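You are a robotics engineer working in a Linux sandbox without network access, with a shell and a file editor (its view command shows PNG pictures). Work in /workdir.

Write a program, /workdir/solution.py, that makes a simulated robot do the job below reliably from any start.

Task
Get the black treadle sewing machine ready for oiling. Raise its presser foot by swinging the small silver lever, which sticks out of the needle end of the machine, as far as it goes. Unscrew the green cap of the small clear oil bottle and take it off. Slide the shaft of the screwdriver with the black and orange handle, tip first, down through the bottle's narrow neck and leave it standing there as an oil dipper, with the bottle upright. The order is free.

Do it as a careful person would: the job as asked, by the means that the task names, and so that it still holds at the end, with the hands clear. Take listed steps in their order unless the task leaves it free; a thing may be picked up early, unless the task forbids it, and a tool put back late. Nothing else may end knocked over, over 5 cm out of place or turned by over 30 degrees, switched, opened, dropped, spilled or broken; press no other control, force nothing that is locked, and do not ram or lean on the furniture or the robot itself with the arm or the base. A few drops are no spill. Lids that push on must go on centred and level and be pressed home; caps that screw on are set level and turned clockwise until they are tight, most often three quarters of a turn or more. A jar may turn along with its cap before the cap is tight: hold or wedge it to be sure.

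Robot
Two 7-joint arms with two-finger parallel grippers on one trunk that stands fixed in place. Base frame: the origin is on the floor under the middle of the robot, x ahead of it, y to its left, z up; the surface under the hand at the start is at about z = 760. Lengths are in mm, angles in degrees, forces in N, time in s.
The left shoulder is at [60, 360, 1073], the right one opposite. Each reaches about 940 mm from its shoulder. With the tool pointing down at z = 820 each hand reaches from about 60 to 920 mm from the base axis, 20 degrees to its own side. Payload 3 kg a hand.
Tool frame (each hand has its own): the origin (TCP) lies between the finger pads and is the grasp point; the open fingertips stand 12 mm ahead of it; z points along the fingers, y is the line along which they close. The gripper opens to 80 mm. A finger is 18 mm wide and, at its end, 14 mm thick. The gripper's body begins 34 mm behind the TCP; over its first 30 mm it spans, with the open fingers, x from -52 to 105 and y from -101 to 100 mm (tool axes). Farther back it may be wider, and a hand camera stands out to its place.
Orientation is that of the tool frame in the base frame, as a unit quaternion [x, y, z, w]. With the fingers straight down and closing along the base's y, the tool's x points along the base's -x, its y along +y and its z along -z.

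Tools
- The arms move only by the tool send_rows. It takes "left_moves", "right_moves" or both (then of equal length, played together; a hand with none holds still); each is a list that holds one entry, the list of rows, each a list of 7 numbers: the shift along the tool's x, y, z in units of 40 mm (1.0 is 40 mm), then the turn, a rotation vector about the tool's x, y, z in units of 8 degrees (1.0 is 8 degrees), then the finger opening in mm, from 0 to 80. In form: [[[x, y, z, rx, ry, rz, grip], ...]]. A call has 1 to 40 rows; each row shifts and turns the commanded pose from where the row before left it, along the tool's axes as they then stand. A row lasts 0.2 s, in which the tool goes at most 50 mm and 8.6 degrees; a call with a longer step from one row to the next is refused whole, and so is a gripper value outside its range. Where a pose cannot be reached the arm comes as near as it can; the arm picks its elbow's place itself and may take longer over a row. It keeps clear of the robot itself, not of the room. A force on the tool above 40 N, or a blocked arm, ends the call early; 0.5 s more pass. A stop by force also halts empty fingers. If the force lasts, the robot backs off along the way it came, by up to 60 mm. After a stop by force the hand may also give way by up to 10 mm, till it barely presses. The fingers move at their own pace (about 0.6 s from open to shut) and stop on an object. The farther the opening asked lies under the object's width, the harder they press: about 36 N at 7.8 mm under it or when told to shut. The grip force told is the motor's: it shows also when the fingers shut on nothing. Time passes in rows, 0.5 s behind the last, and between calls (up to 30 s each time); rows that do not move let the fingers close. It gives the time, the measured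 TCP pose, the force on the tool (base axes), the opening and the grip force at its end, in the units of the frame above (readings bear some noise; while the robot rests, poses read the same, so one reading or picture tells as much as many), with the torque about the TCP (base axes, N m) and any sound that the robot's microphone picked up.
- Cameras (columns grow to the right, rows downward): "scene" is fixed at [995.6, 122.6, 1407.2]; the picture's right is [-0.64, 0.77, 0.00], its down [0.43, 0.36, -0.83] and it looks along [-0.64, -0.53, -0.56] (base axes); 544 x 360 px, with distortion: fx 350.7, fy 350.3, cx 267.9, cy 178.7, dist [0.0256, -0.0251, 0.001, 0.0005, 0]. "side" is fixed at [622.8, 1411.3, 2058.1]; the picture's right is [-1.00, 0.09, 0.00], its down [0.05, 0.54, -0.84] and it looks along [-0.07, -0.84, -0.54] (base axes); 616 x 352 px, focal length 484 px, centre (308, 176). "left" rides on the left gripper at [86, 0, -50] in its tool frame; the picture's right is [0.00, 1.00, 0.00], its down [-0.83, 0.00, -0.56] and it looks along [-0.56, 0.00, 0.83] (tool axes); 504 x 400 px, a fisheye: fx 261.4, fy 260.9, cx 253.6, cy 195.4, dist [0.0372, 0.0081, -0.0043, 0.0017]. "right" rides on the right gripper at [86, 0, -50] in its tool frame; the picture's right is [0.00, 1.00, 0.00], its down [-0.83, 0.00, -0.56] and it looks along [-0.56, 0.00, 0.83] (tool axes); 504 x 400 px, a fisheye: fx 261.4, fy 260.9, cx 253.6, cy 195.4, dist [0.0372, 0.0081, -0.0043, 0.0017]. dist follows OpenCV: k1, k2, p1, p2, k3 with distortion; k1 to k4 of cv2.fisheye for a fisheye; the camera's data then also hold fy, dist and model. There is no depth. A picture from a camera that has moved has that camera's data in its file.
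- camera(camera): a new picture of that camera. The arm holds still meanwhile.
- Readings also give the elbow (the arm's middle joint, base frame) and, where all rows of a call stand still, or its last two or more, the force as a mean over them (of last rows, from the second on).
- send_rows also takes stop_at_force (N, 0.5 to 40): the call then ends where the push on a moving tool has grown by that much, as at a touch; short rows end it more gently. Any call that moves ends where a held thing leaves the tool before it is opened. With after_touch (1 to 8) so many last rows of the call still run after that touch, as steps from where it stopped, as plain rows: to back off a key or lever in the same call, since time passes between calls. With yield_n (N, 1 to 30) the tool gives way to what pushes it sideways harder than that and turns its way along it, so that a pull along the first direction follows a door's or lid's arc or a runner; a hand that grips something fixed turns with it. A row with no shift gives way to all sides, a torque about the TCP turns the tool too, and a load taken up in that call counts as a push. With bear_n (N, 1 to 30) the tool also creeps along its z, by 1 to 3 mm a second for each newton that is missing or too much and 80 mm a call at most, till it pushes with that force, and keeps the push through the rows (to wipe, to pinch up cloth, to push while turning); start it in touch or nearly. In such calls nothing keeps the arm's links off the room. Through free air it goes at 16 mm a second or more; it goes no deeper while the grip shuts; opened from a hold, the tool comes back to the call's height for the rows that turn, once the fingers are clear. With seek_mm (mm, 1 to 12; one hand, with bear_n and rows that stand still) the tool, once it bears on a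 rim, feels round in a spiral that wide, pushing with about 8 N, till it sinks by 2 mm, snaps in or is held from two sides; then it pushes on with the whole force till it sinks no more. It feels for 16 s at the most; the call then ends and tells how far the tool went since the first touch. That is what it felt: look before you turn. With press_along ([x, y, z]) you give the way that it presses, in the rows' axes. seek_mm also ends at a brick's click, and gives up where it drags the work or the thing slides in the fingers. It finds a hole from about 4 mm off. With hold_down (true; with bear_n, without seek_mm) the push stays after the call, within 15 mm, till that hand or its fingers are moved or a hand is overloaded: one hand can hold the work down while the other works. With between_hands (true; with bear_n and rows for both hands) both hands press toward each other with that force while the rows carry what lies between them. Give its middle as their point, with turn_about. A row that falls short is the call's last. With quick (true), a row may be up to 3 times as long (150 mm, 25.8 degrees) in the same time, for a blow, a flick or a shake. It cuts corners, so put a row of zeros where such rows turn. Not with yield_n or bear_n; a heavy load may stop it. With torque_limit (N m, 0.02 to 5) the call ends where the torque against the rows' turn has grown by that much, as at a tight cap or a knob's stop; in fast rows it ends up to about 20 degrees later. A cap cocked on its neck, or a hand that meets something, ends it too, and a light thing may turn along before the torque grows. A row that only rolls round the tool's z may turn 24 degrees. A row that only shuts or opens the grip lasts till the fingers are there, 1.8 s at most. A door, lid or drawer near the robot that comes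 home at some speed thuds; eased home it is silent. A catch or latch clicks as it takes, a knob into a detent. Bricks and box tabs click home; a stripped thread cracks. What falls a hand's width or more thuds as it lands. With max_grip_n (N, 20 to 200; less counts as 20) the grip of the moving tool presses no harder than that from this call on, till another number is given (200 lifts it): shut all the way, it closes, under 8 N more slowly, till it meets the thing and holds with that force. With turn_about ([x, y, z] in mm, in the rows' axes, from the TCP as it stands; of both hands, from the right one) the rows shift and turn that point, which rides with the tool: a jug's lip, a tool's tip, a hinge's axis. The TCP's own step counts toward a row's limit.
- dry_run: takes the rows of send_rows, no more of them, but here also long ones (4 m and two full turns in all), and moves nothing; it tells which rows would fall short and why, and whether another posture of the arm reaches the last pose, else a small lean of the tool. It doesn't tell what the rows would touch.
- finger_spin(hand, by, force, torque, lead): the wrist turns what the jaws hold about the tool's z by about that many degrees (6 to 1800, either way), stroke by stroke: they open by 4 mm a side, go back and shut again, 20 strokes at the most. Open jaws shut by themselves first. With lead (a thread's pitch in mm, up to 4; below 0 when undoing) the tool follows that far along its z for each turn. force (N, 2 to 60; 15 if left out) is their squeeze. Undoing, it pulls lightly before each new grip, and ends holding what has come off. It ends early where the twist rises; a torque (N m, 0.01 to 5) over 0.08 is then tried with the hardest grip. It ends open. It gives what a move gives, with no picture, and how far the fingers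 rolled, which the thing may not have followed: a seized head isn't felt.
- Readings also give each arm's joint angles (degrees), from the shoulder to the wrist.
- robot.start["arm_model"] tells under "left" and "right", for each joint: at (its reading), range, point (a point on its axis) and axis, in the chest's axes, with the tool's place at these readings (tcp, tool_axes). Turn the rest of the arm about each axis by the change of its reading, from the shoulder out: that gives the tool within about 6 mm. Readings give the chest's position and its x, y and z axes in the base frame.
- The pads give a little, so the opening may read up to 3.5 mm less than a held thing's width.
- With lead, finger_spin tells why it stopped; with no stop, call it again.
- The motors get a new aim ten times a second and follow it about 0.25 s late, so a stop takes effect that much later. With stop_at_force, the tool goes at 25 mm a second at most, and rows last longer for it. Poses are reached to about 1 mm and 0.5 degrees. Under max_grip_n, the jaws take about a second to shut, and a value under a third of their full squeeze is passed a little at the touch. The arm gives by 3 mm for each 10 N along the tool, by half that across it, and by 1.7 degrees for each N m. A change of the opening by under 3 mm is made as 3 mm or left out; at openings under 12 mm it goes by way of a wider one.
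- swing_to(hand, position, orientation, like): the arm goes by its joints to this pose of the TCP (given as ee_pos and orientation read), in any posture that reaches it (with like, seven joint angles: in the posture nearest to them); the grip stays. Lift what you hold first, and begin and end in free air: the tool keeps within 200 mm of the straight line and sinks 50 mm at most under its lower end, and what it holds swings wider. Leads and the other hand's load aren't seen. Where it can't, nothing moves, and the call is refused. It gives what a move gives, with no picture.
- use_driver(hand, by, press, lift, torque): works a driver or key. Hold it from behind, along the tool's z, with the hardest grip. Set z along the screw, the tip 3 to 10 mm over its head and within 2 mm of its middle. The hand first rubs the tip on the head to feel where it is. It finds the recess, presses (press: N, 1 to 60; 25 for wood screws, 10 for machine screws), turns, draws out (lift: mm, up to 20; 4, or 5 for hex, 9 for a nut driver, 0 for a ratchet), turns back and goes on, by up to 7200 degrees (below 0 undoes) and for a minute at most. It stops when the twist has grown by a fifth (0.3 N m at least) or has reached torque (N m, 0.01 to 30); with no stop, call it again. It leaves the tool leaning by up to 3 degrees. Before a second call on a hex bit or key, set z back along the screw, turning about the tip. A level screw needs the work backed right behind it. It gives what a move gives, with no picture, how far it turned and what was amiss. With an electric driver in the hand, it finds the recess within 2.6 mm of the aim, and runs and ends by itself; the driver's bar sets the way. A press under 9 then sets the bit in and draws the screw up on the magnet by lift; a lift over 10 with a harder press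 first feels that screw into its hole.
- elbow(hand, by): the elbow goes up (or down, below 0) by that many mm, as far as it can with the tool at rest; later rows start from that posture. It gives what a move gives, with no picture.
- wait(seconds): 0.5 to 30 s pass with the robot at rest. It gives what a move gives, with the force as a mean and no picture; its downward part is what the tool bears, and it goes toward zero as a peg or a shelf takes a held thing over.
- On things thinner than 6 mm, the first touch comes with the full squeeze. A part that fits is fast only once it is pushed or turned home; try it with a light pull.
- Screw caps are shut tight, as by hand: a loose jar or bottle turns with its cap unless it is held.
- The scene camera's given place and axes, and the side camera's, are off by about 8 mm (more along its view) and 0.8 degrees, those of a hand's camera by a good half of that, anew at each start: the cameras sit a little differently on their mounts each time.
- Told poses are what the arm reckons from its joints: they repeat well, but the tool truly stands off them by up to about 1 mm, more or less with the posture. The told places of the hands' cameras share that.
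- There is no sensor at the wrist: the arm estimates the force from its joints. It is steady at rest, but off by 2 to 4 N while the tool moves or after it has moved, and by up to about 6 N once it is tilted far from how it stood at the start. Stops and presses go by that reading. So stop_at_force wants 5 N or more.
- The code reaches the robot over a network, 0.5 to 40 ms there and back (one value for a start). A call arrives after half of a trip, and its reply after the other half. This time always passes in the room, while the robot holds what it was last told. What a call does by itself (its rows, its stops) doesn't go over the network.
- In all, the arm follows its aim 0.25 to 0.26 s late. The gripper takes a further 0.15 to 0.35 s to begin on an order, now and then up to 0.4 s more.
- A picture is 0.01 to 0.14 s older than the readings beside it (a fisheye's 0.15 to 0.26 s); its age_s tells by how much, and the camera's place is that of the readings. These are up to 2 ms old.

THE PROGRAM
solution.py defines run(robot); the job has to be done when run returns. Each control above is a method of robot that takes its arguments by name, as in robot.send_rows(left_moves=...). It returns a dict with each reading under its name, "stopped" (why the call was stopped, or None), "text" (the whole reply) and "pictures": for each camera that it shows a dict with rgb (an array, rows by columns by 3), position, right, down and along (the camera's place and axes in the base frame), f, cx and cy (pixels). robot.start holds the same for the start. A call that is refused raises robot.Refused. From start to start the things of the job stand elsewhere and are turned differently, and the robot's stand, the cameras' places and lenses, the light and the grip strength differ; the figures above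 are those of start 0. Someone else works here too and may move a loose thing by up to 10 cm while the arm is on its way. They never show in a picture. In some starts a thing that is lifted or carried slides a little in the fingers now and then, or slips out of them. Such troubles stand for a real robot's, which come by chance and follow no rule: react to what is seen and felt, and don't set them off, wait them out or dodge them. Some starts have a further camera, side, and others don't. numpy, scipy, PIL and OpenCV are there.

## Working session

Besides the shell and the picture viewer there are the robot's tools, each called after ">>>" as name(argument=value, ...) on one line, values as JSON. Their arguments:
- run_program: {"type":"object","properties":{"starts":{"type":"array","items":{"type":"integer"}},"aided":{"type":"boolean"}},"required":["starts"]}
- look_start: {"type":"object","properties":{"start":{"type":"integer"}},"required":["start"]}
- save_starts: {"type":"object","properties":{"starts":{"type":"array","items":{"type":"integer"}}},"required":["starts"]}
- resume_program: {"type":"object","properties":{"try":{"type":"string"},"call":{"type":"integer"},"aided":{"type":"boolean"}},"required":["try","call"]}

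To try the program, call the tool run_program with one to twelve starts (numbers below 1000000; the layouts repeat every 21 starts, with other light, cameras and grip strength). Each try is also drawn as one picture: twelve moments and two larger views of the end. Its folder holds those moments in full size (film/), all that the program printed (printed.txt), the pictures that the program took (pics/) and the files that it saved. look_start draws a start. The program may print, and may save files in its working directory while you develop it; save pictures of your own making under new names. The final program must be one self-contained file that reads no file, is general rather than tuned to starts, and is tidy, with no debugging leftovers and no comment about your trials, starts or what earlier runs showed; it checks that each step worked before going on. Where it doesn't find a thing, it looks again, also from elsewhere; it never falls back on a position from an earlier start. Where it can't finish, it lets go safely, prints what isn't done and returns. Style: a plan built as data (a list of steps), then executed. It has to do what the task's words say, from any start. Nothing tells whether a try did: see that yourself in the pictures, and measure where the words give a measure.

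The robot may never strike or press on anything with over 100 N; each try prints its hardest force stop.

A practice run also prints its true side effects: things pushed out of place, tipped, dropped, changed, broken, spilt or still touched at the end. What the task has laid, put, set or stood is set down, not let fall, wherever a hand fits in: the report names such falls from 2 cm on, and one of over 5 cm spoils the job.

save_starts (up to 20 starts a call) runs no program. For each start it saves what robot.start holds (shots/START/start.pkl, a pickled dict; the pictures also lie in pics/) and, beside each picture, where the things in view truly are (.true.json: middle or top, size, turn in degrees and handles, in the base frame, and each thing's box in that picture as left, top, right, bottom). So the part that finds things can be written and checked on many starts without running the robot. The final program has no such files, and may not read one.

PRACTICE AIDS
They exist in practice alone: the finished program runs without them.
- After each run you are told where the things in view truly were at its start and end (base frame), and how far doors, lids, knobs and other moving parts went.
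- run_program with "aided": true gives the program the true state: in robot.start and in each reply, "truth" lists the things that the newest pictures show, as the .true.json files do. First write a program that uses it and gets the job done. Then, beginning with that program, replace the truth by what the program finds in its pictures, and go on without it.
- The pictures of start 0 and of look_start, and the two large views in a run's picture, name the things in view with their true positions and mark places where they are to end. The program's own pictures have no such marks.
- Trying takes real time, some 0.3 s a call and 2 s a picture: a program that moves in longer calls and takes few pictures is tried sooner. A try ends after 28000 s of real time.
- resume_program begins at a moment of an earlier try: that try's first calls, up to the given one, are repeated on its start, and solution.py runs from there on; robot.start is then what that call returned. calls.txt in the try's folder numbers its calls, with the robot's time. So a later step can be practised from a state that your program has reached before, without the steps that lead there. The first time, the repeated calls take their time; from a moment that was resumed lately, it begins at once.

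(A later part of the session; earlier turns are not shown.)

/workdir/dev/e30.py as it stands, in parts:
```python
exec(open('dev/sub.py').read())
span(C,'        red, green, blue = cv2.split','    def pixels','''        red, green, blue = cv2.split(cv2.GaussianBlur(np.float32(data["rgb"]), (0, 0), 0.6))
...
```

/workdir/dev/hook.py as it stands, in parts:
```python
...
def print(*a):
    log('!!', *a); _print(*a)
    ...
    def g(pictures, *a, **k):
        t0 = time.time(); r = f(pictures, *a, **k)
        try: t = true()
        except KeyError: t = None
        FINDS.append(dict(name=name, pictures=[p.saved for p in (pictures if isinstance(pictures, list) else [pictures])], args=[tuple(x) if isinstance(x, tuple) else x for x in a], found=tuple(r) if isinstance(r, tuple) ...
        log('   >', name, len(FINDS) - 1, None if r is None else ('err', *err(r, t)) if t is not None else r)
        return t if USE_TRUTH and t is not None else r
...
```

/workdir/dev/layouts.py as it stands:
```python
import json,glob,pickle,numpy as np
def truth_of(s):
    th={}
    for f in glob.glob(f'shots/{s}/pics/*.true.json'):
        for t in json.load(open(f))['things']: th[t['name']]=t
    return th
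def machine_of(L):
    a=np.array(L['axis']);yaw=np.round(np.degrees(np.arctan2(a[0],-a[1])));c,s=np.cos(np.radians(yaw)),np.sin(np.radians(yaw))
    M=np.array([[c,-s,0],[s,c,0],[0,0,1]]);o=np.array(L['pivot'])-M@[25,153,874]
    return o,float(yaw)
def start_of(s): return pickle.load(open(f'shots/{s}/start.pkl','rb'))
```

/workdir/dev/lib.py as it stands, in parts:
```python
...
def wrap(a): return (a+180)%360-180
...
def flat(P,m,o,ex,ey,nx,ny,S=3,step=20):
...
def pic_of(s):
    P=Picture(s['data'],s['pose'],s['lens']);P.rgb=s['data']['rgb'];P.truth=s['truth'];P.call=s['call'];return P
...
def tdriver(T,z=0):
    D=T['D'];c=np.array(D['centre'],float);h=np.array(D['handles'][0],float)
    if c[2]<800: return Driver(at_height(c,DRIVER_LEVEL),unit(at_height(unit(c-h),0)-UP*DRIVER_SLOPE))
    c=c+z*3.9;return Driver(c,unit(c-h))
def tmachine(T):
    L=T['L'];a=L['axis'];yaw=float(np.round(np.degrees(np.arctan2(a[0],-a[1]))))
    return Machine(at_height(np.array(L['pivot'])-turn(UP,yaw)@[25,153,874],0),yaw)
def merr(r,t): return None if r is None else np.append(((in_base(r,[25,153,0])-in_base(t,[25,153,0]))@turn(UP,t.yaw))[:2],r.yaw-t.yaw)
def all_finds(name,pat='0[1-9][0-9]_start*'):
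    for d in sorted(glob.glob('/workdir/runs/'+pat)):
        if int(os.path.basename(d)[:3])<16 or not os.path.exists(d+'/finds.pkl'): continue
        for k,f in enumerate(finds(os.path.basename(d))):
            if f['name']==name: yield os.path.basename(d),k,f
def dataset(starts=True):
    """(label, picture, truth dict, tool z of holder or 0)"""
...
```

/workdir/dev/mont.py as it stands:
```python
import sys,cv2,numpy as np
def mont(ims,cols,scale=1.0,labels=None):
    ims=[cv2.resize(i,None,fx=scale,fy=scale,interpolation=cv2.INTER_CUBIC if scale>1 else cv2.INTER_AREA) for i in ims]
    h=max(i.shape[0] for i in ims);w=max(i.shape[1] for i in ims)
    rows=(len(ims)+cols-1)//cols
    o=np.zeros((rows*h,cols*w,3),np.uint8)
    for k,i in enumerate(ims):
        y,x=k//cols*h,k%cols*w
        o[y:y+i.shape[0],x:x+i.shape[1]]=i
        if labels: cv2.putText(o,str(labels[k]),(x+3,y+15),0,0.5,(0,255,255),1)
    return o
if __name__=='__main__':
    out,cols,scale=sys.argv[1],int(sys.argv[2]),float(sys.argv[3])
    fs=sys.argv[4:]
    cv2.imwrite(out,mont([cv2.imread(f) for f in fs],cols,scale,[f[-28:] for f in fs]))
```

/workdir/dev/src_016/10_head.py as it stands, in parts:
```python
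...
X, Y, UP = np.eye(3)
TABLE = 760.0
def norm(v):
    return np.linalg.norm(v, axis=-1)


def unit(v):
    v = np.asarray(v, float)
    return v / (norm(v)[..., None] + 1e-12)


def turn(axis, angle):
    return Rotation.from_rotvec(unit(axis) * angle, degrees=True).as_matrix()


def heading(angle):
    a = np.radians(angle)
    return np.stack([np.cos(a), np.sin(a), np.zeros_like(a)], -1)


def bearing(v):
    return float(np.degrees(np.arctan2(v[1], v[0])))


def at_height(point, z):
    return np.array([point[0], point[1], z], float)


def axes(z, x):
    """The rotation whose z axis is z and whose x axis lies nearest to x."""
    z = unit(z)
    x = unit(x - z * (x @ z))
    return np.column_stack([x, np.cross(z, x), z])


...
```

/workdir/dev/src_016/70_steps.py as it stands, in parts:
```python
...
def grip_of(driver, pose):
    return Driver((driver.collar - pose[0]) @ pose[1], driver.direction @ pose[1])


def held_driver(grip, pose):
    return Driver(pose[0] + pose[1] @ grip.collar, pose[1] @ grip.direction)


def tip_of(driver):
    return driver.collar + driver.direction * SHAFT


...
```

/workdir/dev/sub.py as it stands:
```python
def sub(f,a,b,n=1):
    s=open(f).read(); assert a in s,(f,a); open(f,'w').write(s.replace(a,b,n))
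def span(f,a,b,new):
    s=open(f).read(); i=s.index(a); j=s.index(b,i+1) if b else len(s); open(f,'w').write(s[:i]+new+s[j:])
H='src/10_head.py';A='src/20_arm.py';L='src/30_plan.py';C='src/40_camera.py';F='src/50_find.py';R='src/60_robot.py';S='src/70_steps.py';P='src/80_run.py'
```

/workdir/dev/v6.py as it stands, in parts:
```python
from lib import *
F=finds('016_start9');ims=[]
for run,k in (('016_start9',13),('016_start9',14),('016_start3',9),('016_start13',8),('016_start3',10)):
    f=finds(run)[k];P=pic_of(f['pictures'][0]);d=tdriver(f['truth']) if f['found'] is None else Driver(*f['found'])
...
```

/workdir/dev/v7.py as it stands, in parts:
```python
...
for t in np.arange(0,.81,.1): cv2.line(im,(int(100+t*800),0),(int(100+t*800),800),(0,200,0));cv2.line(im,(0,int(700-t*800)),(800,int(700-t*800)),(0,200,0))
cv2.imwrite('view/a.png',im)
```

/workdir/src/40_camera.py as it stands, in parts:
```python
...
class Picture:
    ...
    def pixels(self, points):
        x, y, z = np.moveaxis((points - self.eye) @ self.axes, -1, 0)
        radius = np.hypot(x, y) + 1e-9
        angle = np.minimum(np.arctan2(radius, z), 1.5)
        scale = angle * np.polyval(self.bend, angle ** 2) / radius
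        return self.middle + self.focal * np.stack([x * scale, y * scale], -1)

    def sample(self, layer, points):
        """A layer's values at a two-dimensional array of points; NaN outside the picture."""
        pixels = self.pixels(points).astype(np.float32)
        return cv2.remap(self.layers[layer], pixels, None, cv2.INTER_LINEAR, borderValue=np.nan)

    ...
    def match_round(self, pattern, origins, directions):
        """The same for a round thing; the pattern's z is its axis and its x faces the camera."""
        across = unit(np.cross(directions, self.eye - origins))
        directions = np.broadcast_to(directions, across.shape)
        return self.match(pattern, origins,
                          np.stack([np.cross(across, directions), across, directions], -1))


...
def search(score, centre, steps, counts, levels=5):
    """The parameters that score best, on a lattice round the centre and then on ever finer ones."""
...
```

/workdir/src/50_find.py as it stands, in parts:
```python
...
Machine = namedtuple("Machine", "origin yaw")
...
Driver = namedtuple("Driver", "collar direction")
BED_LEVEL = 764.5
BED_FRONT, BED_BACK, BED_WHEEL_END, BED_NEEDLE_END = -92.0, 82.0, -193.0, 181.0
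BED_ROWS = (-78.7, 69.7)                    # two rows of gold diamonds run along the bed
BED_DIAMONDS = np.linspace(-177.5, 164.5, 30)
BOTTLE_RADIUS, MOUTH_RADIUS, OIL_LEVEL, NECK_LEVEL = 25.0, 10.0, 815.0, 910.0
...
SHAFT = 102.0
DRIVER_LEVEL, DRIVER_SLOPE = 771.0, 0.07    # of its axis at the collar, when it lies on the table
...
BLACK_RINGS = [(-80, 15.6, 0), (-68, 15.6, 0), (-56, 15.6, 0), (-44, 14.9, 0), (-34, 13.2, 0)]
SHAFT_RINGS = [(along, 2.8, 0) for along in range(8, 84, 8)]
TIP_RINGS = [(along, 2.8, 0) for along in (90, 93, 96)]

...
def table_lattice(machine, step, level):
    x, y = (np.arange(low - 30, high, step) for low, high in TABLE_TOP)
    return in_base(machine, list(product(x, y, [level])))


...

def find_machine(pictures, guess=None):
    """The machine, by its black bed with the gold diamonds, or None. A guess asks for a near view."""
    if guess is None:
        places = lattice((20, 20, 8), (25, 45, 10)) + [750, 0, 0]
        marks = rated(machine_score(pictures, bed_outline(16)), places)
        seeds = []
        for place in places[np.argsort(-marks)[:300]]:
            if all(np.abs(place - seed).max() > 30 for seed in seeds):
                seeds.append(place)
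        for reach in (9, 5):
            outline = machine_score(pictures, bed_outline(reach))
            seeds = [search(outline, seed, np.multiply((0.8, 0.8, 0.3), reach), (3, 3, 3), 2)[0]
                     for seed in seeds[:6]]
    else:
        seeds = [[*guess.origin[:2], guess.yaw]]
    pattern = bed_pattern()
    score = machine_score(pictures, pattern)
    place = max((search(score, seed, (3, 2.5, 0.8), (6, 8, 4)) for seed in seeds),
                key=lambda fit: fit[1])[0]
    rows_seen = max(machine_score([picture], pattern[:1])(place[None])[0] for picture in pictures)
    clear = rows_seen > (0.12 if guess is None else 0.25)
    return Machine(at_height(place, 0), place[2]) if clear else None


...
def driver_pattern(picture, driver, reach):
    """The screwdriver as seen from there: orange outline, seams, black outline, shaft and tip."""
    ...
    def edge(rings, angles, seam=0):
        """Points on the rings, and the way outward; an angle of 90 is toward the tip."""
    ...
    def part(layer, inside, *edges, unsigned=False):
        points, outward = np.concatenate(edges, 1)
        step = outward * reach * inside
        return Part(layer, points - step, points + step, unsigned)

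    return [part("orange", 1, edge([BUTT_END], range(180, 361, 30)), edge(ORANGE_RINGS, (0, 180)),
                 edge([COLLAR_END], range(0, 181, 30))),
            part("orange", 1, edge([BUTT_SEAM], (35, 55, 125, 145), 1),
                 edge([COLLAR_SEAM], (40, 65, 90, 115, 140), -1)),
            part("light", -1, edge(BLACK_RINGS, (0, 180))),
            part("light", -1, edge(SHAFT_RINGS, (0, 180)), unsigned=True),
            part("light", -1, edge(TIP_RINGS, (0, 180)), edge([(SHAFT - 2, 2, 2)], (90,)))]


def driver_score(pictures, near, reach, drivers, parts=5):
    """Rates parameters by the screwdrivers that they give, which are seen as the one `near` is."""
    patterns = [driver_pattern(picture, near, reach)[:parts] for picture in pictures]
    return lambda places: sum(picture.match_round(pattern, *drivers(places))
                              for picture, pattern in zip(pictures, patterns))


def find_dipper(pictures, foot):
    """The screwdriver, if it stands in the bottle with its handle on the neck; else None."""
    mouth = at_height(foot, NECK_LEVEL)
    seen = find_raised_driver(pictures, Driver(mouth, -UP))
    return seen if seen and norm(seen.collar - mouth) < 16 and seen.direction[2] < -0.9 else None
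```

```bash
cd /workdir && cat > dev/e31.py <<'E'
exec(open('dev/sub.py').read())
span(F,'def driver_score','\n\n\n\n' if False else 'def find_dipper','''def fit_driver(pictures, drivers, seed, rounds, parts=5):
    """The screwdriver that fits the pictures best, and its mark in the picture that fits best.

    `drivers` turns parameters into screwdrivers; each round has a reach, steps and their counts.
    """
    def single(place):
        return Driver(*(part[0] for part in drivers(np.array([place], float))))

    def marks(places, reach):
        return np.array([picture.match_round(driver_pattern(picture, single(seed), reach)[:parts],
                                             *drivers(places)) for picture in pictures])

    for reach, steps, counts in rounds:
        seed = search(lambda places: marks(places, reach).sum(0), seed, steps, counts, 3)[0]
    return single(seed), marks(seed[None], 3).max()


def find_lying_driver(pictures, machine):
    """The screwdriver lying on the table, found from the orange collar of its handle; or None."""
    def drivers(places):
        directions = unit(heading(places[:, 2]) - UP * DRIVER_SLOPE)
        return Driver(places * [1, 1, 0] + UP * DRIVER_LEVEL + directions * 13, directions)

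    spots = table_lattice(machine, 7, DRIVER_LEVEL)
    spots = spots[np.any([picture.sample("orange", spots[None])[0] > 1 for picture in pictures], 0)]
    if not len(spots):
        return None
    seeds = []
    for yaw in range(0, 360, 6):
        places, near = spots * [1, 1, 0] + UP * yaw, Driver(spots.mean(0), heading(yaw))
        marks = sum(picture.match_round(driver_pattern(picture, near, 6), *drivers(places))
                    for picture in pictures)
        seeds.append((marks.max(), *places[marks.argmax()]))
    rounds = [(4, (3, 3, 2), (3, 3, 3)), (2, (1, 1, 0.7), (3, 3, 3))]
    driver, mark = max((fit_driver(pictures, drivers, max(seeds[k:k + 10])[1:], rounds)
                        for k in range(0, 60, 10)), key=lambda fit: fit[1])
    return driver if mark > LYING_LEAST else None


def find_held_driver(pictures, guess, across):
    """The screwdriver between fingers that close along `across`, near the guess; or None."""
    sideways = np.cross(across, guess.direction)

    def drivers(slides):
        """Slides: of the handle's middle along and across its axis, and of the tip from there."""
        middles = guess.collar + (slides[:, :1] - 50) * guess.direction + slides[:, 1:2] * sideways
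        directions = unit(guess.direction * 150 + slides[:, 2:] * sideways)
        return Driver(middles + directions * 50, directions)

    rounds = [(5, (3, 3, 6), (8, 5, 10)), (2, (1, 1, 2), (3, 3, 4))]
    driver, mark = fit_driver(pictures, drivers, np.zeros(3), rounds, 3)
    return driver if mark > HELD_LEAST else None


''')
span(F,'def find_dipper',None,'''def find_dipper(pictures, foot):
    """The screwdriver, if it stands in the bottle with its handle on the neck; else None."""
    def drivers(places):
        """Places: of the collar from the middle of the neck, and of the tip from under that."""
        leans = np.column_stack([places[:, 3:], np.full(len(places), -SHAFT)])
        return Driver(at_height(foot, NECK_LEVEL) + places[:, :3], unit(leans))

    driver, mark = fit_driver(pictures, drivers, np.zeros(5), [(3, (4, 4, 3, 8, 8), (2, 2, 1, 3, 3))], 3)
    return driver if mark > DIPPER_LEAST else None

LYING_LEAST=HELD_LEAST=DIPPER_LEAST=0

''')
E
python dev/e31.py; cat > dev/t30.py <<'E'
from lib import *
_fit=fit_driver;M=[]
def fit_driver(*a):
    r=_fit(*a);M.append(r[1]);return r
a,b=int(sys.argv[1]),int(sys.argv[2])
for lab,P,T in dataset()[a::b]:
    if 'D' not in T: continue
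    M.clear();t0=time.time();d=find_lying_driver([P],tmachine(T));t=tdriver(T);lying=t.collar[2]<800
    px=P.pixels(t.collar+np.outer((-100,-60,-13,50,100),t.direction));vis=''.join('x' if 0<u<504 and 0<v<400 else '.' for u,v in px)
    if d is None: print(lab,'None',lying,vis,int(norm(P.eye-t.collar)));continue
    fr=axes(t.direction,UP)
    e=(d.collar-t.collar)@fr
    print(lab,'%.2f'%max(M),'%.2f'%sorted(M)[-2],'OK ' if lying and norm(e)<20 and d.direction@t.direction>.98 else 'BAD' if lying else 'ABS',vis,int(norm(P.eye-t.collar)),'side %.1f along %.1f yaw %.1f'%(e[1],e[2],wrap(bearing(d.direction)-bearing(t.direction))),'%.1fs'%(time.time()-t0),flush=True)
E
(python dev/t30.py 0 2 > /tmp/a0.txt & python dev/t30.py 1 2 > /tmp/a1.txt; wait); cat /tmp/a0.txt /tmp/a1.txt | grep -v ' OK ' | sort -k2 -r | head -70; echo; cat /tmp/a0.txt /tmp/a1.txt | grep ' OK ' | sort -k2 | head -40; cat /tmp/a?.txt | grep -c ' OK '
```

```text
0Traceback (most recent call last):
  File "/workdir/dev/t30.py", line 13, in <module>
    print(lab,'%.2f'%max(M),'%.2f'%sorted(M)[-2],'OK ' if lying and norm(e)<20 and d.direction@t.direction>.98 else 'BAD' if lying else 'ABS',vis,int(norm(P.eye-t.collar)),'side %.1f along %.1f yaw %.1f'%(e[1],e[2],wrap(bearing(d.direction)-bearing(t.direction))),'%.1fs'%(time.time()-t0),flush=True)
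                     ~~~^^^
ValueError: max() iterable argument is empty
Traceback (most recent call last):
  File "/workdir/dev/t30.py", line 13, in <module>
    print(lab,'%.2f'%max(M),'%.2f'%sorted(M)[-2],'OK ' if lying and norm(e)<20 and d.direction@t.direction>.98 else 'BAD' if lying else 'ABS',vis,int(norm(P.eye-t.collar)),'side %.1f along %.1f yaw %.1f'%(e[1],e[2],wrap(bearing(d.direction)-bearing(t.direction))),'%.1fs'%(time.time()-t0),flush=True)
                     ~~~^^^
ValueError: max() iterable argument is empty
```

```bash
cd /workdir && sed -i 's/^a,b=int/import lib;lib.fit_driver=fit_driver\na,b=int/' dev/t30.py && export OMP_NUM_THREADS=1 OPENBLAS_NUM_THREADS=1 && (python dev/t30.py 0 2 > /tmp/a0.txt & python dev/t30.py 1 2 > /tmp/a1.txt; wait); cat /tmp/a0.txt /tmp/a1.txt | grep -v ' OK ' | grep -v 'None False' | sort -k2 -r | head -50; echo; cat /tmp/a0.txt /tmp/a1.txt | grep ' OK ' | sort -k2 | head -30; cat /tmp/a?.txt | grep -c ' OK '
```

```text
S29l 0.58 0.55 BAD xxxxx 569 side -223.9 along -281.5 yaw -18.7 0.5s
S30r 0.53 0.51 BAD xxxxx 713 side -6.8 along -104.3 yaw -178.3 0.3s
start6:23:rais 0.51 0.51 ABS xxx.. 152 side -41.7 along 233.1 yaw 104.4 0.6s
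start6:19:rais 0.50 0.50 ABS xxx.. 151 side 3.7 along 237.9 yaw 112.3 0.6s
start6:17:rais 0.50 0.50 ABS xxx.. 151 side 1.8 along 235.9 yaw 113.0 0.6s
start6:11:rais 0.50 0.50 ABS xxx.. 151 side -88.2 along 237.0 yaw 95.5 0.6s
start7:6:neck 0.50 0.46 BAD ..... 429 side 630.5 along -261.4 yaw 96.8 0.4s
start7:9:rais 0.50 0.42 ABS xxxxx 150 side 271.6 along 239.9 yaw -124.8 0.7s
start6:13:rais 0.50 0.35 ABS xxx.. 151 side -39.7 along 232.2 yaw 105.0 0.6s
start5:14:oil 0.49 0.48 ABS .xxxx 247 side 111.8 along 246.5 yaw -134.4 0.3s
start7:8:oil 0.48 0.48 ABS xxxxx 267 side -105.0 along 254.5 yaw -176.6 0.3s
start5:12:oil 0.48 0.47 ABS .xxxx 247 side 20.8 along 247.1 yaw -148.0 0.3s
start7:10:rais 0.48 0.45 ABS xxxxx 259 side -102.6 along 130.4 yaw 8.0 0.3s
start7:4:cap 0.47 0.46 BAD ..... 296 side 639.4 along -298.0 yaw -89.0 0.5s
start5:16:rais 0.47 0.45 ABS xxxxx 271 side 149.8 along 124.6 yaw 44.0 0.4s
start9:6:mach 0.46 0.42 BAD xxxx. 175 side 5.0 along -19.8 yaw 164.8 0.5s
start4:5:cap 0.46 0.34 BAD ..... 337 side 83.6 along 482.5 yaw -34.8 0.2s
start6:15:rais 0.45 0.39 ABS xxx.. 151 side -41.9 along 240.9 yaw 100.9 0.6s
start0:10:rais 0.44 0.40 ABS xxxxx 174 side -122.6 along 112.8 yaw 89.1 0.2s
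start4:21:rais 0.44 0.38 ABS xxxxx 180 side -46.6 along 128.6 yaw -53.3 0.3s
start0:10:rais 0.43 0.39 ABS xxxxx 263 side 345.5 along 166.9 yaw -96.0 0.3s
start4:17:oil 0.43 0.36 ABS .xxxx 240 side -43.8 along 288.1 yaw 167.4 0.2s
start6:8:neck 0.43 0.35 BAD ..... 408 side -389.8 along -18.4 yaw 68.3 0.2s
start7:5:cap 0.42 0.36 BAD ..... 370 side 630.0 along -289.1 yaw -60.9 0.2s
start1:12:rais 0.41 0.39 ABS xxxxx 232 side 181.5 along 116.5 yaw -174.1 0.3s
start7:10:rais 0.41 0.37 ABS xxxxx 189 side 272.1 along 121.7 yaw 116.5 0.4s
start0:8:oil 0.40 0.40 ABS .xxxx 243 side -49.5 along 230.6 yaw 39.1 0.2s
start3:7:cap 0.40 0.38 BAD xxx.. 275 side -383.0 along -275.2 yaw 140.1 0.2s
start16:5:cap 0.40 0.38 BAD xxx.. 221 side 62.1 along -244.5 yaw 118.2 0.2s
start13:9:oil 0.40 0.37 ABS xxxxx 250 side -530.7 along 269.9 yaw 75.5 0.3s
start13:19:oil 0.39 0.38 ABS xxxxx 250 side -511.9 along 283.3 yaw 70.2 0.3s
start5:15:rais 0.39 0.38 ABS xxxx. 138 side 43.1 along 258.2 yaw -126.2 0.4s
start13:107:oil 0.39 0.37 ABS xxxxx 249 side -325.3 along 269.7 yaw 24.0 0.3s
start6:26:rais 0.39 0.33 ABS xxxxx 191 side -360.9 along 148.9 yaw 95.7 0.5s
start13:21:oil 0.39 0.31 ABS xxxxx 249 side -510.4 along 276.4 yaw 71.0 0.3s
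start6:26:rais 0.38 0.30 ABS xxxxx 331 side -199.9 along 179.4 yaw -155.2 0.3s
start1:5:cap 0.37 0.37 BAD xxx.. 270 side -6.5 along -112.3 yaw 162.3 0.2s
start5:13:rais 0.37 0.37 ABS xxxx. 138 side 23.1 along 256.5 yaw -140.6 0.4s
start1:10:rais 0.37 0.35 ABS xxxx. 139 side 195.2 along 77.4 yaw -156.3 0.2s
start13:15:oil 0.37 0.32 ABS xxxxx 250 side -307.1 along 262.1 yaw -135.7 0.3s
start16:6:cap 0.37 0.31 BAD xxxxx 377 side -10.1 along -101.9 yaw 106.8 0.2s
start3:4:mach 0.37 0.30 BAD xx... 250 side -2.8 along -112.9 yaw 179.6 0.3s
start3:5:mach 0.36 0.34 BAD xx... 247 side -6.2 along -114.8 yaw 174.6 0.3s
start4:15:oil 0.36 0.34 ABS .xxxx 239 side 28.3 along 286.6 yaw 151.4 0.2s
start5:16:rais 0.35 0.35 ABS xxxxx 170 side 30.3 along 133.3 yaw -0.1 0.2s
start1:4:cap 0.35 0.34 BAD xxxx. 244 side -280.0 along -495.0 yaw -90.4 0.2s
start6:4:cap 0.35 0.34 BAD ..... 300 side -403.7 along 11.5 yaw -97.0 0.3s
start4:16:rais 0.35 0.34 ABS xxxxx 145 side 253.4 along 247.2 yaw -40.6 0.9s
start0:3:mach 0.35 0.33 BAD xx... 269 side -5.8 along -82.4 yaw 46.3 0.2s
start3:6:cap 0.35 0.28 BAD xxxx. 241 side 4.5 along -27.4 yaw -2.2 0.2s

start9:4:lyin 0.36 0.36 OK  xxx.. 232 side 0.7 along 0.7 yaw -1.2 0.2s
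start5:4:mach 0.37 0.28 OK  ..xxx 211 side -1.4 along 1.6 yaw -0.6 0.2s
start4:3:mach 0.45 0.31 OK  ..xxx 239 side -1.1 along -0.1 yaw 0.5 0.2s
S15r 0.47 0.29 OK  ..xxx 680 side 8.0 along -0.4 yaw -0.6 0.2s
start3:3:mach 0.49 0.40 OK  xxx.. 307 side -7.3 along 2.3 yaw 4.9 0.2s
S37l 0.49 0.40 OK  xxxxx 575 side -1.7 along -1.9 yaw -0.4 0.3s
S18r 0.50 0.36 OK  xxxxx 601 side 8.4 along 5.5 yaw -6.3 0.2s
start16:7:neck 0.50 0.42 OK  xxxxx 321 side -4.4 along -1.0 yaw 3.2 0.2s
start9:5:lyin 0.51 0.31 OK  ..xxx 238 side 2.0 along 1.9 yaw -1.0 0.2s
start16:4:mach 0.52 0.38 OK  xxxx. 203 side -1.3 along -1.3 yaw 0.1 0.2s
start16:8:lyin 0.53 0.38 OK  xxxx. 164 side -0.4 along 1.2 yaw 0.8 0.2s
start16:10:lyin 0.53 0.40 OK  xxxx. 164 side -0.4 along 1.2 yaw 0.8 0.2s
start16:3:mach 0.53 0.41 OK  xxxx. 181 side -0.9 along 1.0 yaw 0.8 0.2s
start1:7:lyin 0.54 0.37 OK  xxxx. 180 side 1.5 along 3.4 yaw -1.6 0.2s
S39r 0.54 0.37 OK  xxxxx 659 side 7.4 along 1.9 yaw -0.8 0.2s
S4r 0.54 0.42 OK  xxxxx 675 side 4.5 along 0.8 yaw -0.1 0.2s
start9:13:lyin 0.54 0.54 OK  xxxxx 178 side 11.6 along 0.4 yaw 6.5 0.2s
S38r 0.55 0.38 OK  xxxxx 603 side 0.6 along 1.0 yaw -0.7 0.3s
start9:16:lyin 0.55 0.51 OK  xxxx. 159 side 1.6 along -0.1 yaw -2.7 0.4s
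S30l 0.55 0.51 OK  xxxxx 666 side 4.9 along 4.5 yaw 0.5 0.3s
start9:14:lyin 0.55 0.54 OK  xxxx. 160 side -1.0 along -0.4 yaw 0.2 0.4s
S25r 0.56 0.40 OK  xxxxx 661 side 1.1 along -1.7 yaw 0.3 0.3s
start6:5:cap 0.56 0.48 OK  xxxxx 357 side 1.0 along -14.4 yaw -0.3 0.2s
S39l 0.57 0.38 OK  xxxxx 486 side -0.1 along -2.5 yaw -1.0 0.3s
S27l 0.57 0.40 OK  xxxxx 593 side 8.6 along 4.0 yaw -0.1 0.3s
S0r 0.57 0.45 OK  xxxxx 696 side -5.6 along -6.2 yaw -1.9 0.2s
start13:8:lyin 0.57 0.57 OK  xxx.. 177 side 0.1 along 1.9 yaw -0.5 0.3s
start13:4:cap 0.58 0.31 OK  xxxxx 333 side 5.1 along 2.2 yaw -0.0 0.2s
start4:8:rais 0.58 0.33 OK  .xxxx 291 side 0.2 along 1.0 yaw -0.3 0.2s
S27r 0.58 0.38 OK  xxxxx 679 side 3.7 along -4.6 yaw -0.1 0.5s
149
```

```bash
cd /workdir && cat > dev/e32.py <<'E'
exec(open('dev/sub.py').read())
span(F,'''            part("light", -1, edge(BLACK_RINGS''','def fit_driver','''            part("light", -1, edge(BLACK_RINGS, (0, 180)), edge(TIP_RINGS, (0, 180)),
                 edge([(SHAFT - 2, 2, 2)], (90,)))]


''')
sub(F,'SHAFT_RINGS = [(along, 2.8, 0) for along in range(8, 84, 8)]\n','')
E
python dev/e32.py
cat > dev/t30.py <<'E'
from lib import *
a,b=int(sys.argv[1]),int(sys.argv[2])
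for lab,P,T in dataset()[a::b]:
    if 'D' not in T: continue
    t0=time.time();d=find_lying_driver([P],tmachine(T));t=tdriver(T);lying=t.collar[2]<800
    px=P.pixels(t.collar+np.outer((-100,-60,-13,50,100),t.direction));vis=''.join('x' if 0<u<504 and 0<v<400 else '.' for u,v in px)
    if d is None: print(lab,'None',lying,vis,int(norm(P.eye-t.collar)));continue
    fr=axes(t.direction,UP)
    e=(d.collar-t.collar)@fr
    M=[P.match_round([p],d.collar[None],d.direction)[0] for p in driver_pattern(P,d,3)]
    print(lab,'%.2f'%np.mean(M),np.round(M,2).tolist(),'OK ' if lying and norm(e)<20 and d.direction@t.direction>.98 else 'BAD' if lying else 'ABS',vis,int(norm(P.eye-t.collar)),'side %.1f along %.1f yaw %.1f'%(e[1],e[2],wrap(bearing(d.direction)-bearing(t.direction))),'%.1fs'%(time.time()-t0),flush=True)
E
cat > dev/t30.sh <<'E'
export OMP_NUM_THREADS=1 OPENBLAS_NUM_THREADS=1 
(python dev/t30.py 0 2 > /tmp/a0.txt & python dev/t30.py 1 2 > /tmp/a1.txt; wait); cat /tmp/a0.txt /tmp/a1.txt | grep -v ' OK ' | grep -v 'None' | sort -k2 -r | head -${1:-14}; echo; cat /tmp/a0.txt /tmp/a1.txt | grep ' OK ' | sort -k2 | head -${1:-14}; cat /tmp/a?.txt | grep -c ' OK '; grep -h 'None True xxxx' /tmp/a?.txt | tr '\n' ' '
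cat /tmp/a?.txt | grep ' OK ' | awk '{d=$(NF-7);s=$(NF-5);a=$(NF-3);y=$(NF-1); if(d<260){n++;S+=s*s;A+=a*a;Y+=y*y; if(s*s>9||y*y>9||a*a>25)print "near outlier",$0} else {m++;S2+=s*s;A2+=a*a;Y2+=y*y}} END{print n,sqrt(S/n),sqrt(A/n),sqrt(Y/n),"far",m,sqrt(S2/m),sqrt(A2/m),sqrt(Y2/m)}'
E
sh dev/t30.sh
```

```text
start9:6:mach 0.50 [0.3100000023841858, 0.7799999713897705, 0.41999998688697815] BAD xxxx. 175 side 4.0 along -112.7 yaw -178.2 0.3s
start16:7:neck 0.47 [0.5400000214576721, 0.5099999904632568, 0.3700000047683716] BAD xxxxx 321 side 1.0 along -24.9 yaw -165.8 0.2s
start3:4:mach 0.46 [0.11999999731779099, 0.7400000095367432, 0.5199999809265137] BAD xx... 250 side 1.1 along -112.7 yaw -177.8 0.2s
start5:12:oil 0.44 [0.3700000047683716, 0.15000000596046448, 0.7900000214576721] ABS .xxxx 247 side -34.1 along 255.1 yaw 22.6 0.2s
start1:5:cap 0.42 [0.1899999976158142, 0.6700000166893005, 0.38999998569488525] BAD xxx.. 270 side -6.5 along -112.3 yaw 162.3 0.2s
start3:5:mach 0.41 [0.10000000149011612, 0.7200000286102295, 0.4300000071525574] BAD xx... 247 side -0.6 along -113.7 yaw -178.5 0.2s
start0:8:oil 0.40 [0.3199999928474426, 0.1899999976158142, 0.6899999976158142] ABS .xxxx 243 side 161.6 along 286.1 yaw -49.7 0.2s
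start6:23:rais 0.40 [0.30000001192092896, 0.14000000059604645, 0.7599999904632568] ABS xxx.. 152 side -41.5 along 233.1 yaw 104.5 0.4s
start4:3:mach 0.39 [0.5699999928474426, 0.5099999904632568, 0.10000000149011612] BAD ..xxx 239 side -5.9 along -1.9 yaw 18.3 0.1s
start4:21:rais 0.39 [0.33000001311302185, 0.33000001311302185, 0.5299999713897705] ABS xxxxx 180 side -46.1 along 128.6 yaw -53.5 0.2s
start7:4:cap 0.39 [0.33000001311302185, 0.11999999731779099, 0.7300000190734863] BAD ..... 296 side 627.7 along -293.8 yaw -163.2 0.3s
start6:13:rais 0.39 [0.2800000011920929, 0.14000000059604645, 0.7599999904632568] ABS xxx.. 151 side -39.7 along 232.2 yaw 105.0 0.4s
start1:12:rais 0.37 [0.3199999928474426, 0.5299999713897705, 0.25] ABS xxxxx 232 side 212.9 along 110.4 yaw -16.2 0.2s
start6:11:rais 0.37 [0.27000001072883606, 0.5400000214576721, 0.28999999165534973] ABS xxx.. 151 side 56.9 along 235.6 yaw 96.2 0.4s

S15r 0.45 [0.4699999988079071, 0.3700000047683716, 0.5099999904632568] OK  ..xxx 680 side 8.1 along -1.0 yaw -0.6 0.1s
start9:5:lyin 0.50 [0.550000011920929, 0.5, 0.4399999976158142] OK  ..xxx 238 side 1.9 along 1.7 yaw -0.7 0.2s
start9:4:lyin 0.52 [0.5400000214576721, 0.699999988079071, 0.3199999928474426] OK  xxx.. 232 side 0.6 along 1.2 yaw -1.1 0.2s
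start3:6:cap 0.54 [0.3499999940395355, 0.9100000262260437, 0.3700000047683716] OK  xxxx. 241 side 2.7 along -2.6 yaw -0.7 0.1s
start3:7:cap 0.55 [0.6100000143051147, 0.6899999976158142, 0.3499999940395355] OK  xxx.. 275 side 0.4 along 2.4 yaw 0.3 0.2s
S37l 0.55 [0.7799999713897705, 0.5600000023841858, 0.3100000023841858] OK  xxxxx 575 side -1.7 along -1.9 yaw -0.4 0.2s
S30r 0.56 [0.7300000190734863, 0.28999999165534973, 0.6600000262260437] OK  xxxxx 713 side -4.2 along 1.5 yaw -1.0 0.2s
S30l 0.57 [0.7400000095367432, 0.4099999964237213, 0.550000011920929] OK  xxxxx 666 side 5.2 along 4.6 yaw 0.5 0.2s
start4:8:rais 0.59 [0.5600000023841858, 0.5099999904632568, 0.6899999976158142] OK  .xxxx 291 side 0.1 along 1.0 yaw -0.3 0.1s
S27l 0.59 [0.7300000190734863, 0.3400000035762787, 0.7099999785423279] OK  xxxxx 593 side 9.3 along 5.7 yaw 0.0 0.2s
start6:5:cap 0.60 [0.5799999833106995, 0.6399999856948853, 0.5799999833106995] OK  xxxxx 357 side 1.5 along -15.0 yaw -0.3 0.1s
start9:0:mach 0.60 [0.7400000095367432, 0.5299999713897705, 0.5400000214576721] OK  xxxxx 573 side -0.9 along -6.6 yaw -0.2 0.2s
start6:6:cap 0.61 [0.5099999904632568, 0.5299999713897705, 0.800000011920929] OK  .xxxx 350 side 0.1 along -0.6 yaw -0.6 0.2s
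S4r 0.61 [0.6600000262260437, 0.44999998807907104, 0.7200000286102295] OK  xxxxx 675 side 4.2 along 0.9 yaw 0.3 0.2s
149
25 1.2025 2.02662 0.743505 far 124 2.78736 3.2771 0.958914
```

```bash
cd /workdir && grep -h lyin /tmp/a?.txt | awk '{printf "%s %s | ",$1,$2}'; echo; cat > dev/t31.py <<'E'
from lib import *
import lib
_fit=fit_driver;M=[]
def fd(*a):
    r=_fit(*a);M.append(r[1]);return r
lib.fit_driver=fd
rng=np.random.default_rng(0);seen={}
for run,k,f in all_finds('find_raised_driver'):
    Ps=[pic_of(s) for s in f['pictures']];p,r=Ps[0].pose;t=tdriver(f['truth'],r[:,2]);g=grip_of(t,(p,r))
    if abs(g.collar[2])>40 or len(Ps)<2:
        M.clear();foot=at_height(f['truth']['B']['centre'],TABLE);d=find_dipper(Ps,foot);print(run,k,'dipper',round(M[0],2),[round((find_dipper([P],foot),M[-1])[1],2) for P in Ps],t.collar-foot);continue
    seen[run]=seen.get(run,0)+1
    if seen[run]>2: continue
    out=[]
    for use in ([0,1],[0],[1]):
        E=[]
        for i in range(4):
            dx,dz,th=rng.uniform(-1,1,3)*[12,8,12]*(i>0)
            R_=turn(Y,th);gg=held_driver(Driver(R_@(g.collar*[1,0,1])+[dx,0,dz],R_@unit(g.direction*[1,0,1])),(p,r))
            M.clear();d=find_held_driver([Ps[j] for j in use],gg,r[:,1]);side=np.cross(r[:,1],t.direction)
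            E.append([(d.collar-t.collar)@t.direction,(d.collar-t.collar)@side,(tip_of(d)-tip_of(t))@side,M[0]*10])
        E=np.array(E);out.append(f'{E[0]} spread {np.ptp(E[:,2]):.1f}')
    print(run[4:],k,*out,sep=' | ')
E
python dev/t31.py
```

```text
start13:7:lyin 0.80 | start16:8:lyin 0.62 | start16:10:lyin 0.61 | start16:16:lyin 0.78 | start16:19:lyin 0.77 | start16:30:lyin 0.73 | start3:9:lyin 0.85 | start4:11:lyin 0.75 | start4:13:lyin 0.71 | start5:9:lyin 0.77 | start5:11:lyin 0.82 | start6:9:lyin 0.87 | start7:7:lyin 0.71 | start9:3:lyin 0.66 | start9:5:lyin 0.50 | start9:13:lyin 0.76 | start9:15:lyin 0.79 | start9:17:lyin 0.79 | start0:7:lyin 0.85 | start1:7:lyin 0.72 | start13:8:lyin 0.75 | start16:9:lyin 0.75 | start16:11:lyin 0.75 | start16:18:lyin 0.71 | start16:22:lyin 0.77 | start3:10:lyin 0.79 | start4:7:lyin 0.77 | start4:12:lyin 0.36 | start4:14:lyin 0.89 | start5:8:lyin 0.80 | start5:10:lyin 0.76 | start9:4:lyin 0.52 | start9:14:lyin 0.67 | start9:16:lyin 0.67 | 
start0 | 9 | [-0.1  2.5 14.4  5.1] spread 1.1 | [6.  3.2 3.5 5.8] spread 3.0 | [-0.6  2.8 14.6  5.1] spread 0.4
016_start0 10 dipper 0.66 [np.float32(0.72), np.float32(0.62)] [ -4.    2.2 149.4]
start1 | 9 | [-2.3 -2.3 -3.   6.1] spread 15.6 | [0.7 2.8 5.6 5.2] spread 10.5 | [-3.  -2.7 -2.   6. ] spread 0.4
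016_start1 10 dipper 0.79 [np.float32(0.8), np.float32(0.74)] [ -4.2   0.9 147.5]
016_start1 12 dipper 0.68 [np.float32(0.68)] [ -2.5   4.8 147.5]
start13 | 10 | [ 0.5 -0.8 -3.6  6.1] spread 14.3 | [ -3.6  -7.7 -15.1   6.4] spread 12.3 | [ 0.5  1.2 -0.5  6.5] spread 2.7
start13 | 12 | [0.5 1.1 2.8 6.9] spread 9.7 | [0.2 3.3 8.1 6. ] spread 21.0 | [0.5 1.6 2.3 7. ] spread 11.0
016_start4 8 dipper 0.2 [np.float32(0.2)] [170. 237.  11.]
start4 | 16 | [-0.3 -0.1 -1.8  5.3] spread 11.7 | [25.6  4.8 -3.6  4.1] spread 14.0 | [-1.   0.2 -1.5  5.3] spread 0.3
start4 | 18 | [-0.9  3.1 10.9  4.9] spread 5.0 | [ 0.4  3.4 10.9  4.9] spread 13.4 | [-1.3  0.6 -0.8  5.1] spread 0.2
016_start4 21 dipper 0.72 [np.float32(0.75), np.float32(0.56)] [ -1.    0.2 148.7]
start5 | 13 | [0.5 0.9 2.3 5.9] spread 3.1 | [-2.8  1.2  6.3  4.3] spread 10.1 | [ 0.5  0.8 -0.3  6. ] spread 0.7
start5 | 15 | [0.7 1.8 5.6 4.8] spread 5.9 | [-3.4  2.6 10.4  5.4] spread 4.1 | [ 1.   0.6 -0.8  6. ] spread 0.4
016_start5 16 dipper 0.84 [np.float32(0.86), np.float32(0.62)] [  1.    0.2 148.7]
start6 | 11 | [3.5 1.  3.  5.4] spread 0.2 | [1.1 1.3 8.1 4.6] spread 0.8 | [3.5 0.9 2.3 5.4] spread 0.4
start6 | 13 | [2.7 0.3 5.1 5. ] spread 2.1 | [1.1 1.  8.1 4.5] spread 8.4 | [4.  0.7 2.8 5.5] spread 26.9
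016_start6 26 dipper 0.76 [np.float32(0.58), np.float32(0.8)] [ -1.3  -3.7 149.4]
start7 | 9 | [-1.8  0.4  1.8  5.2] spread 12.4 | [ 0.6  4.5 12.6  5.9] spread 0.4 | [-3.   1.6 -0.8  6.5] spread 0.1
016_start7 10 dipper 0.73 [np.float32(0.77), np.float32(0.78)] [ -0.    0.1 148.7]
```

```bash
cd /workdir && cat > dev/v8.py <<'E'
from lib import *
ims=[]
for run,k,f in all_finds('find_machine'):
    if k==0 or (run=='016_start9' and k>6) or (run=='016_start3' and k>3): continue
    P=pic_of(f['pictures'][0]);m=tmachine(f['truth']);e=(P.eye-m.origin)@turn(UP,m.yaw)
    print(run,k,'eye',e,'err',merr(Machine(*f['found']),m))
    im=flat(P,m,(-115,205,BED_LEVEL),(1,0,0),(0,-1,0),215,260,S=2,step=1000)
    for x,y in list(product(BED_ROWS,BED_DIAMONDS))+[(x,BED_NEEDLE_END) for x in range(-90,81,10)]+[(BED_FRONT,y) for y in range(-50,181,10)]:
        cv2.circle(im,(int((x+115)*2),int((205-y)*2)),1,(0,255,0),-1)
    cv2.putText(im,run[9:]+':%d'%k,(5,20),0,.6,(255,0,255),2)
    ims.append(im)
ims+=[ims[0]*0]*(-len(ims)%4)
cv2.imwrite('view/a.png',np.vstack([np.hstack(ims[i:i+4]) for i in range(0,len(ims),4)]))
E
python dev/v8.py
```

```text
016_start0 3 eye [-181.6  180.1  969.1] err [ 1.4 -1.4 -0.1]
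016_start1 3 eye [-24.7 311.7 925.2] err [-0.6  6.7 -0. ]
016_start13 3 eye [-192.4   11.1  931.7] err [-2.4  0.1 -0.2]
016_start16 3 eye [-195.2  253.1  930.3] err [-5.6 13.9  0. ]
016_start16 4 eye [-124.3  272.3  972.9] err [-0.8 -1.1  0.1]
016_start3 3 eye [-231.5   69.2  926.9] err [-4.5 -1.4 -0.4]
016_start4 3 eye [-240.1  130.9  929.4] err [-2.8  0.7 -0.3]
016_start5 3 eye [-148.1  297.5  924.7] err [-5.3  4.8 -0.4]
016_start5 4 eye [-119.7  258.4  968.7] err [ 3.8  3.4 -0.6]
016_start6 3 eye [-244.8  140.8  926.6] err [-3.2  2.7 -0.1]
016_start7 3 eye [-229.4   70.1  928.9] err [-3.4 -0.4 -0.5]
016_start9 6 eye [ -9.3 320.5 925.5] err [-3.1 13.1  0.3]
```

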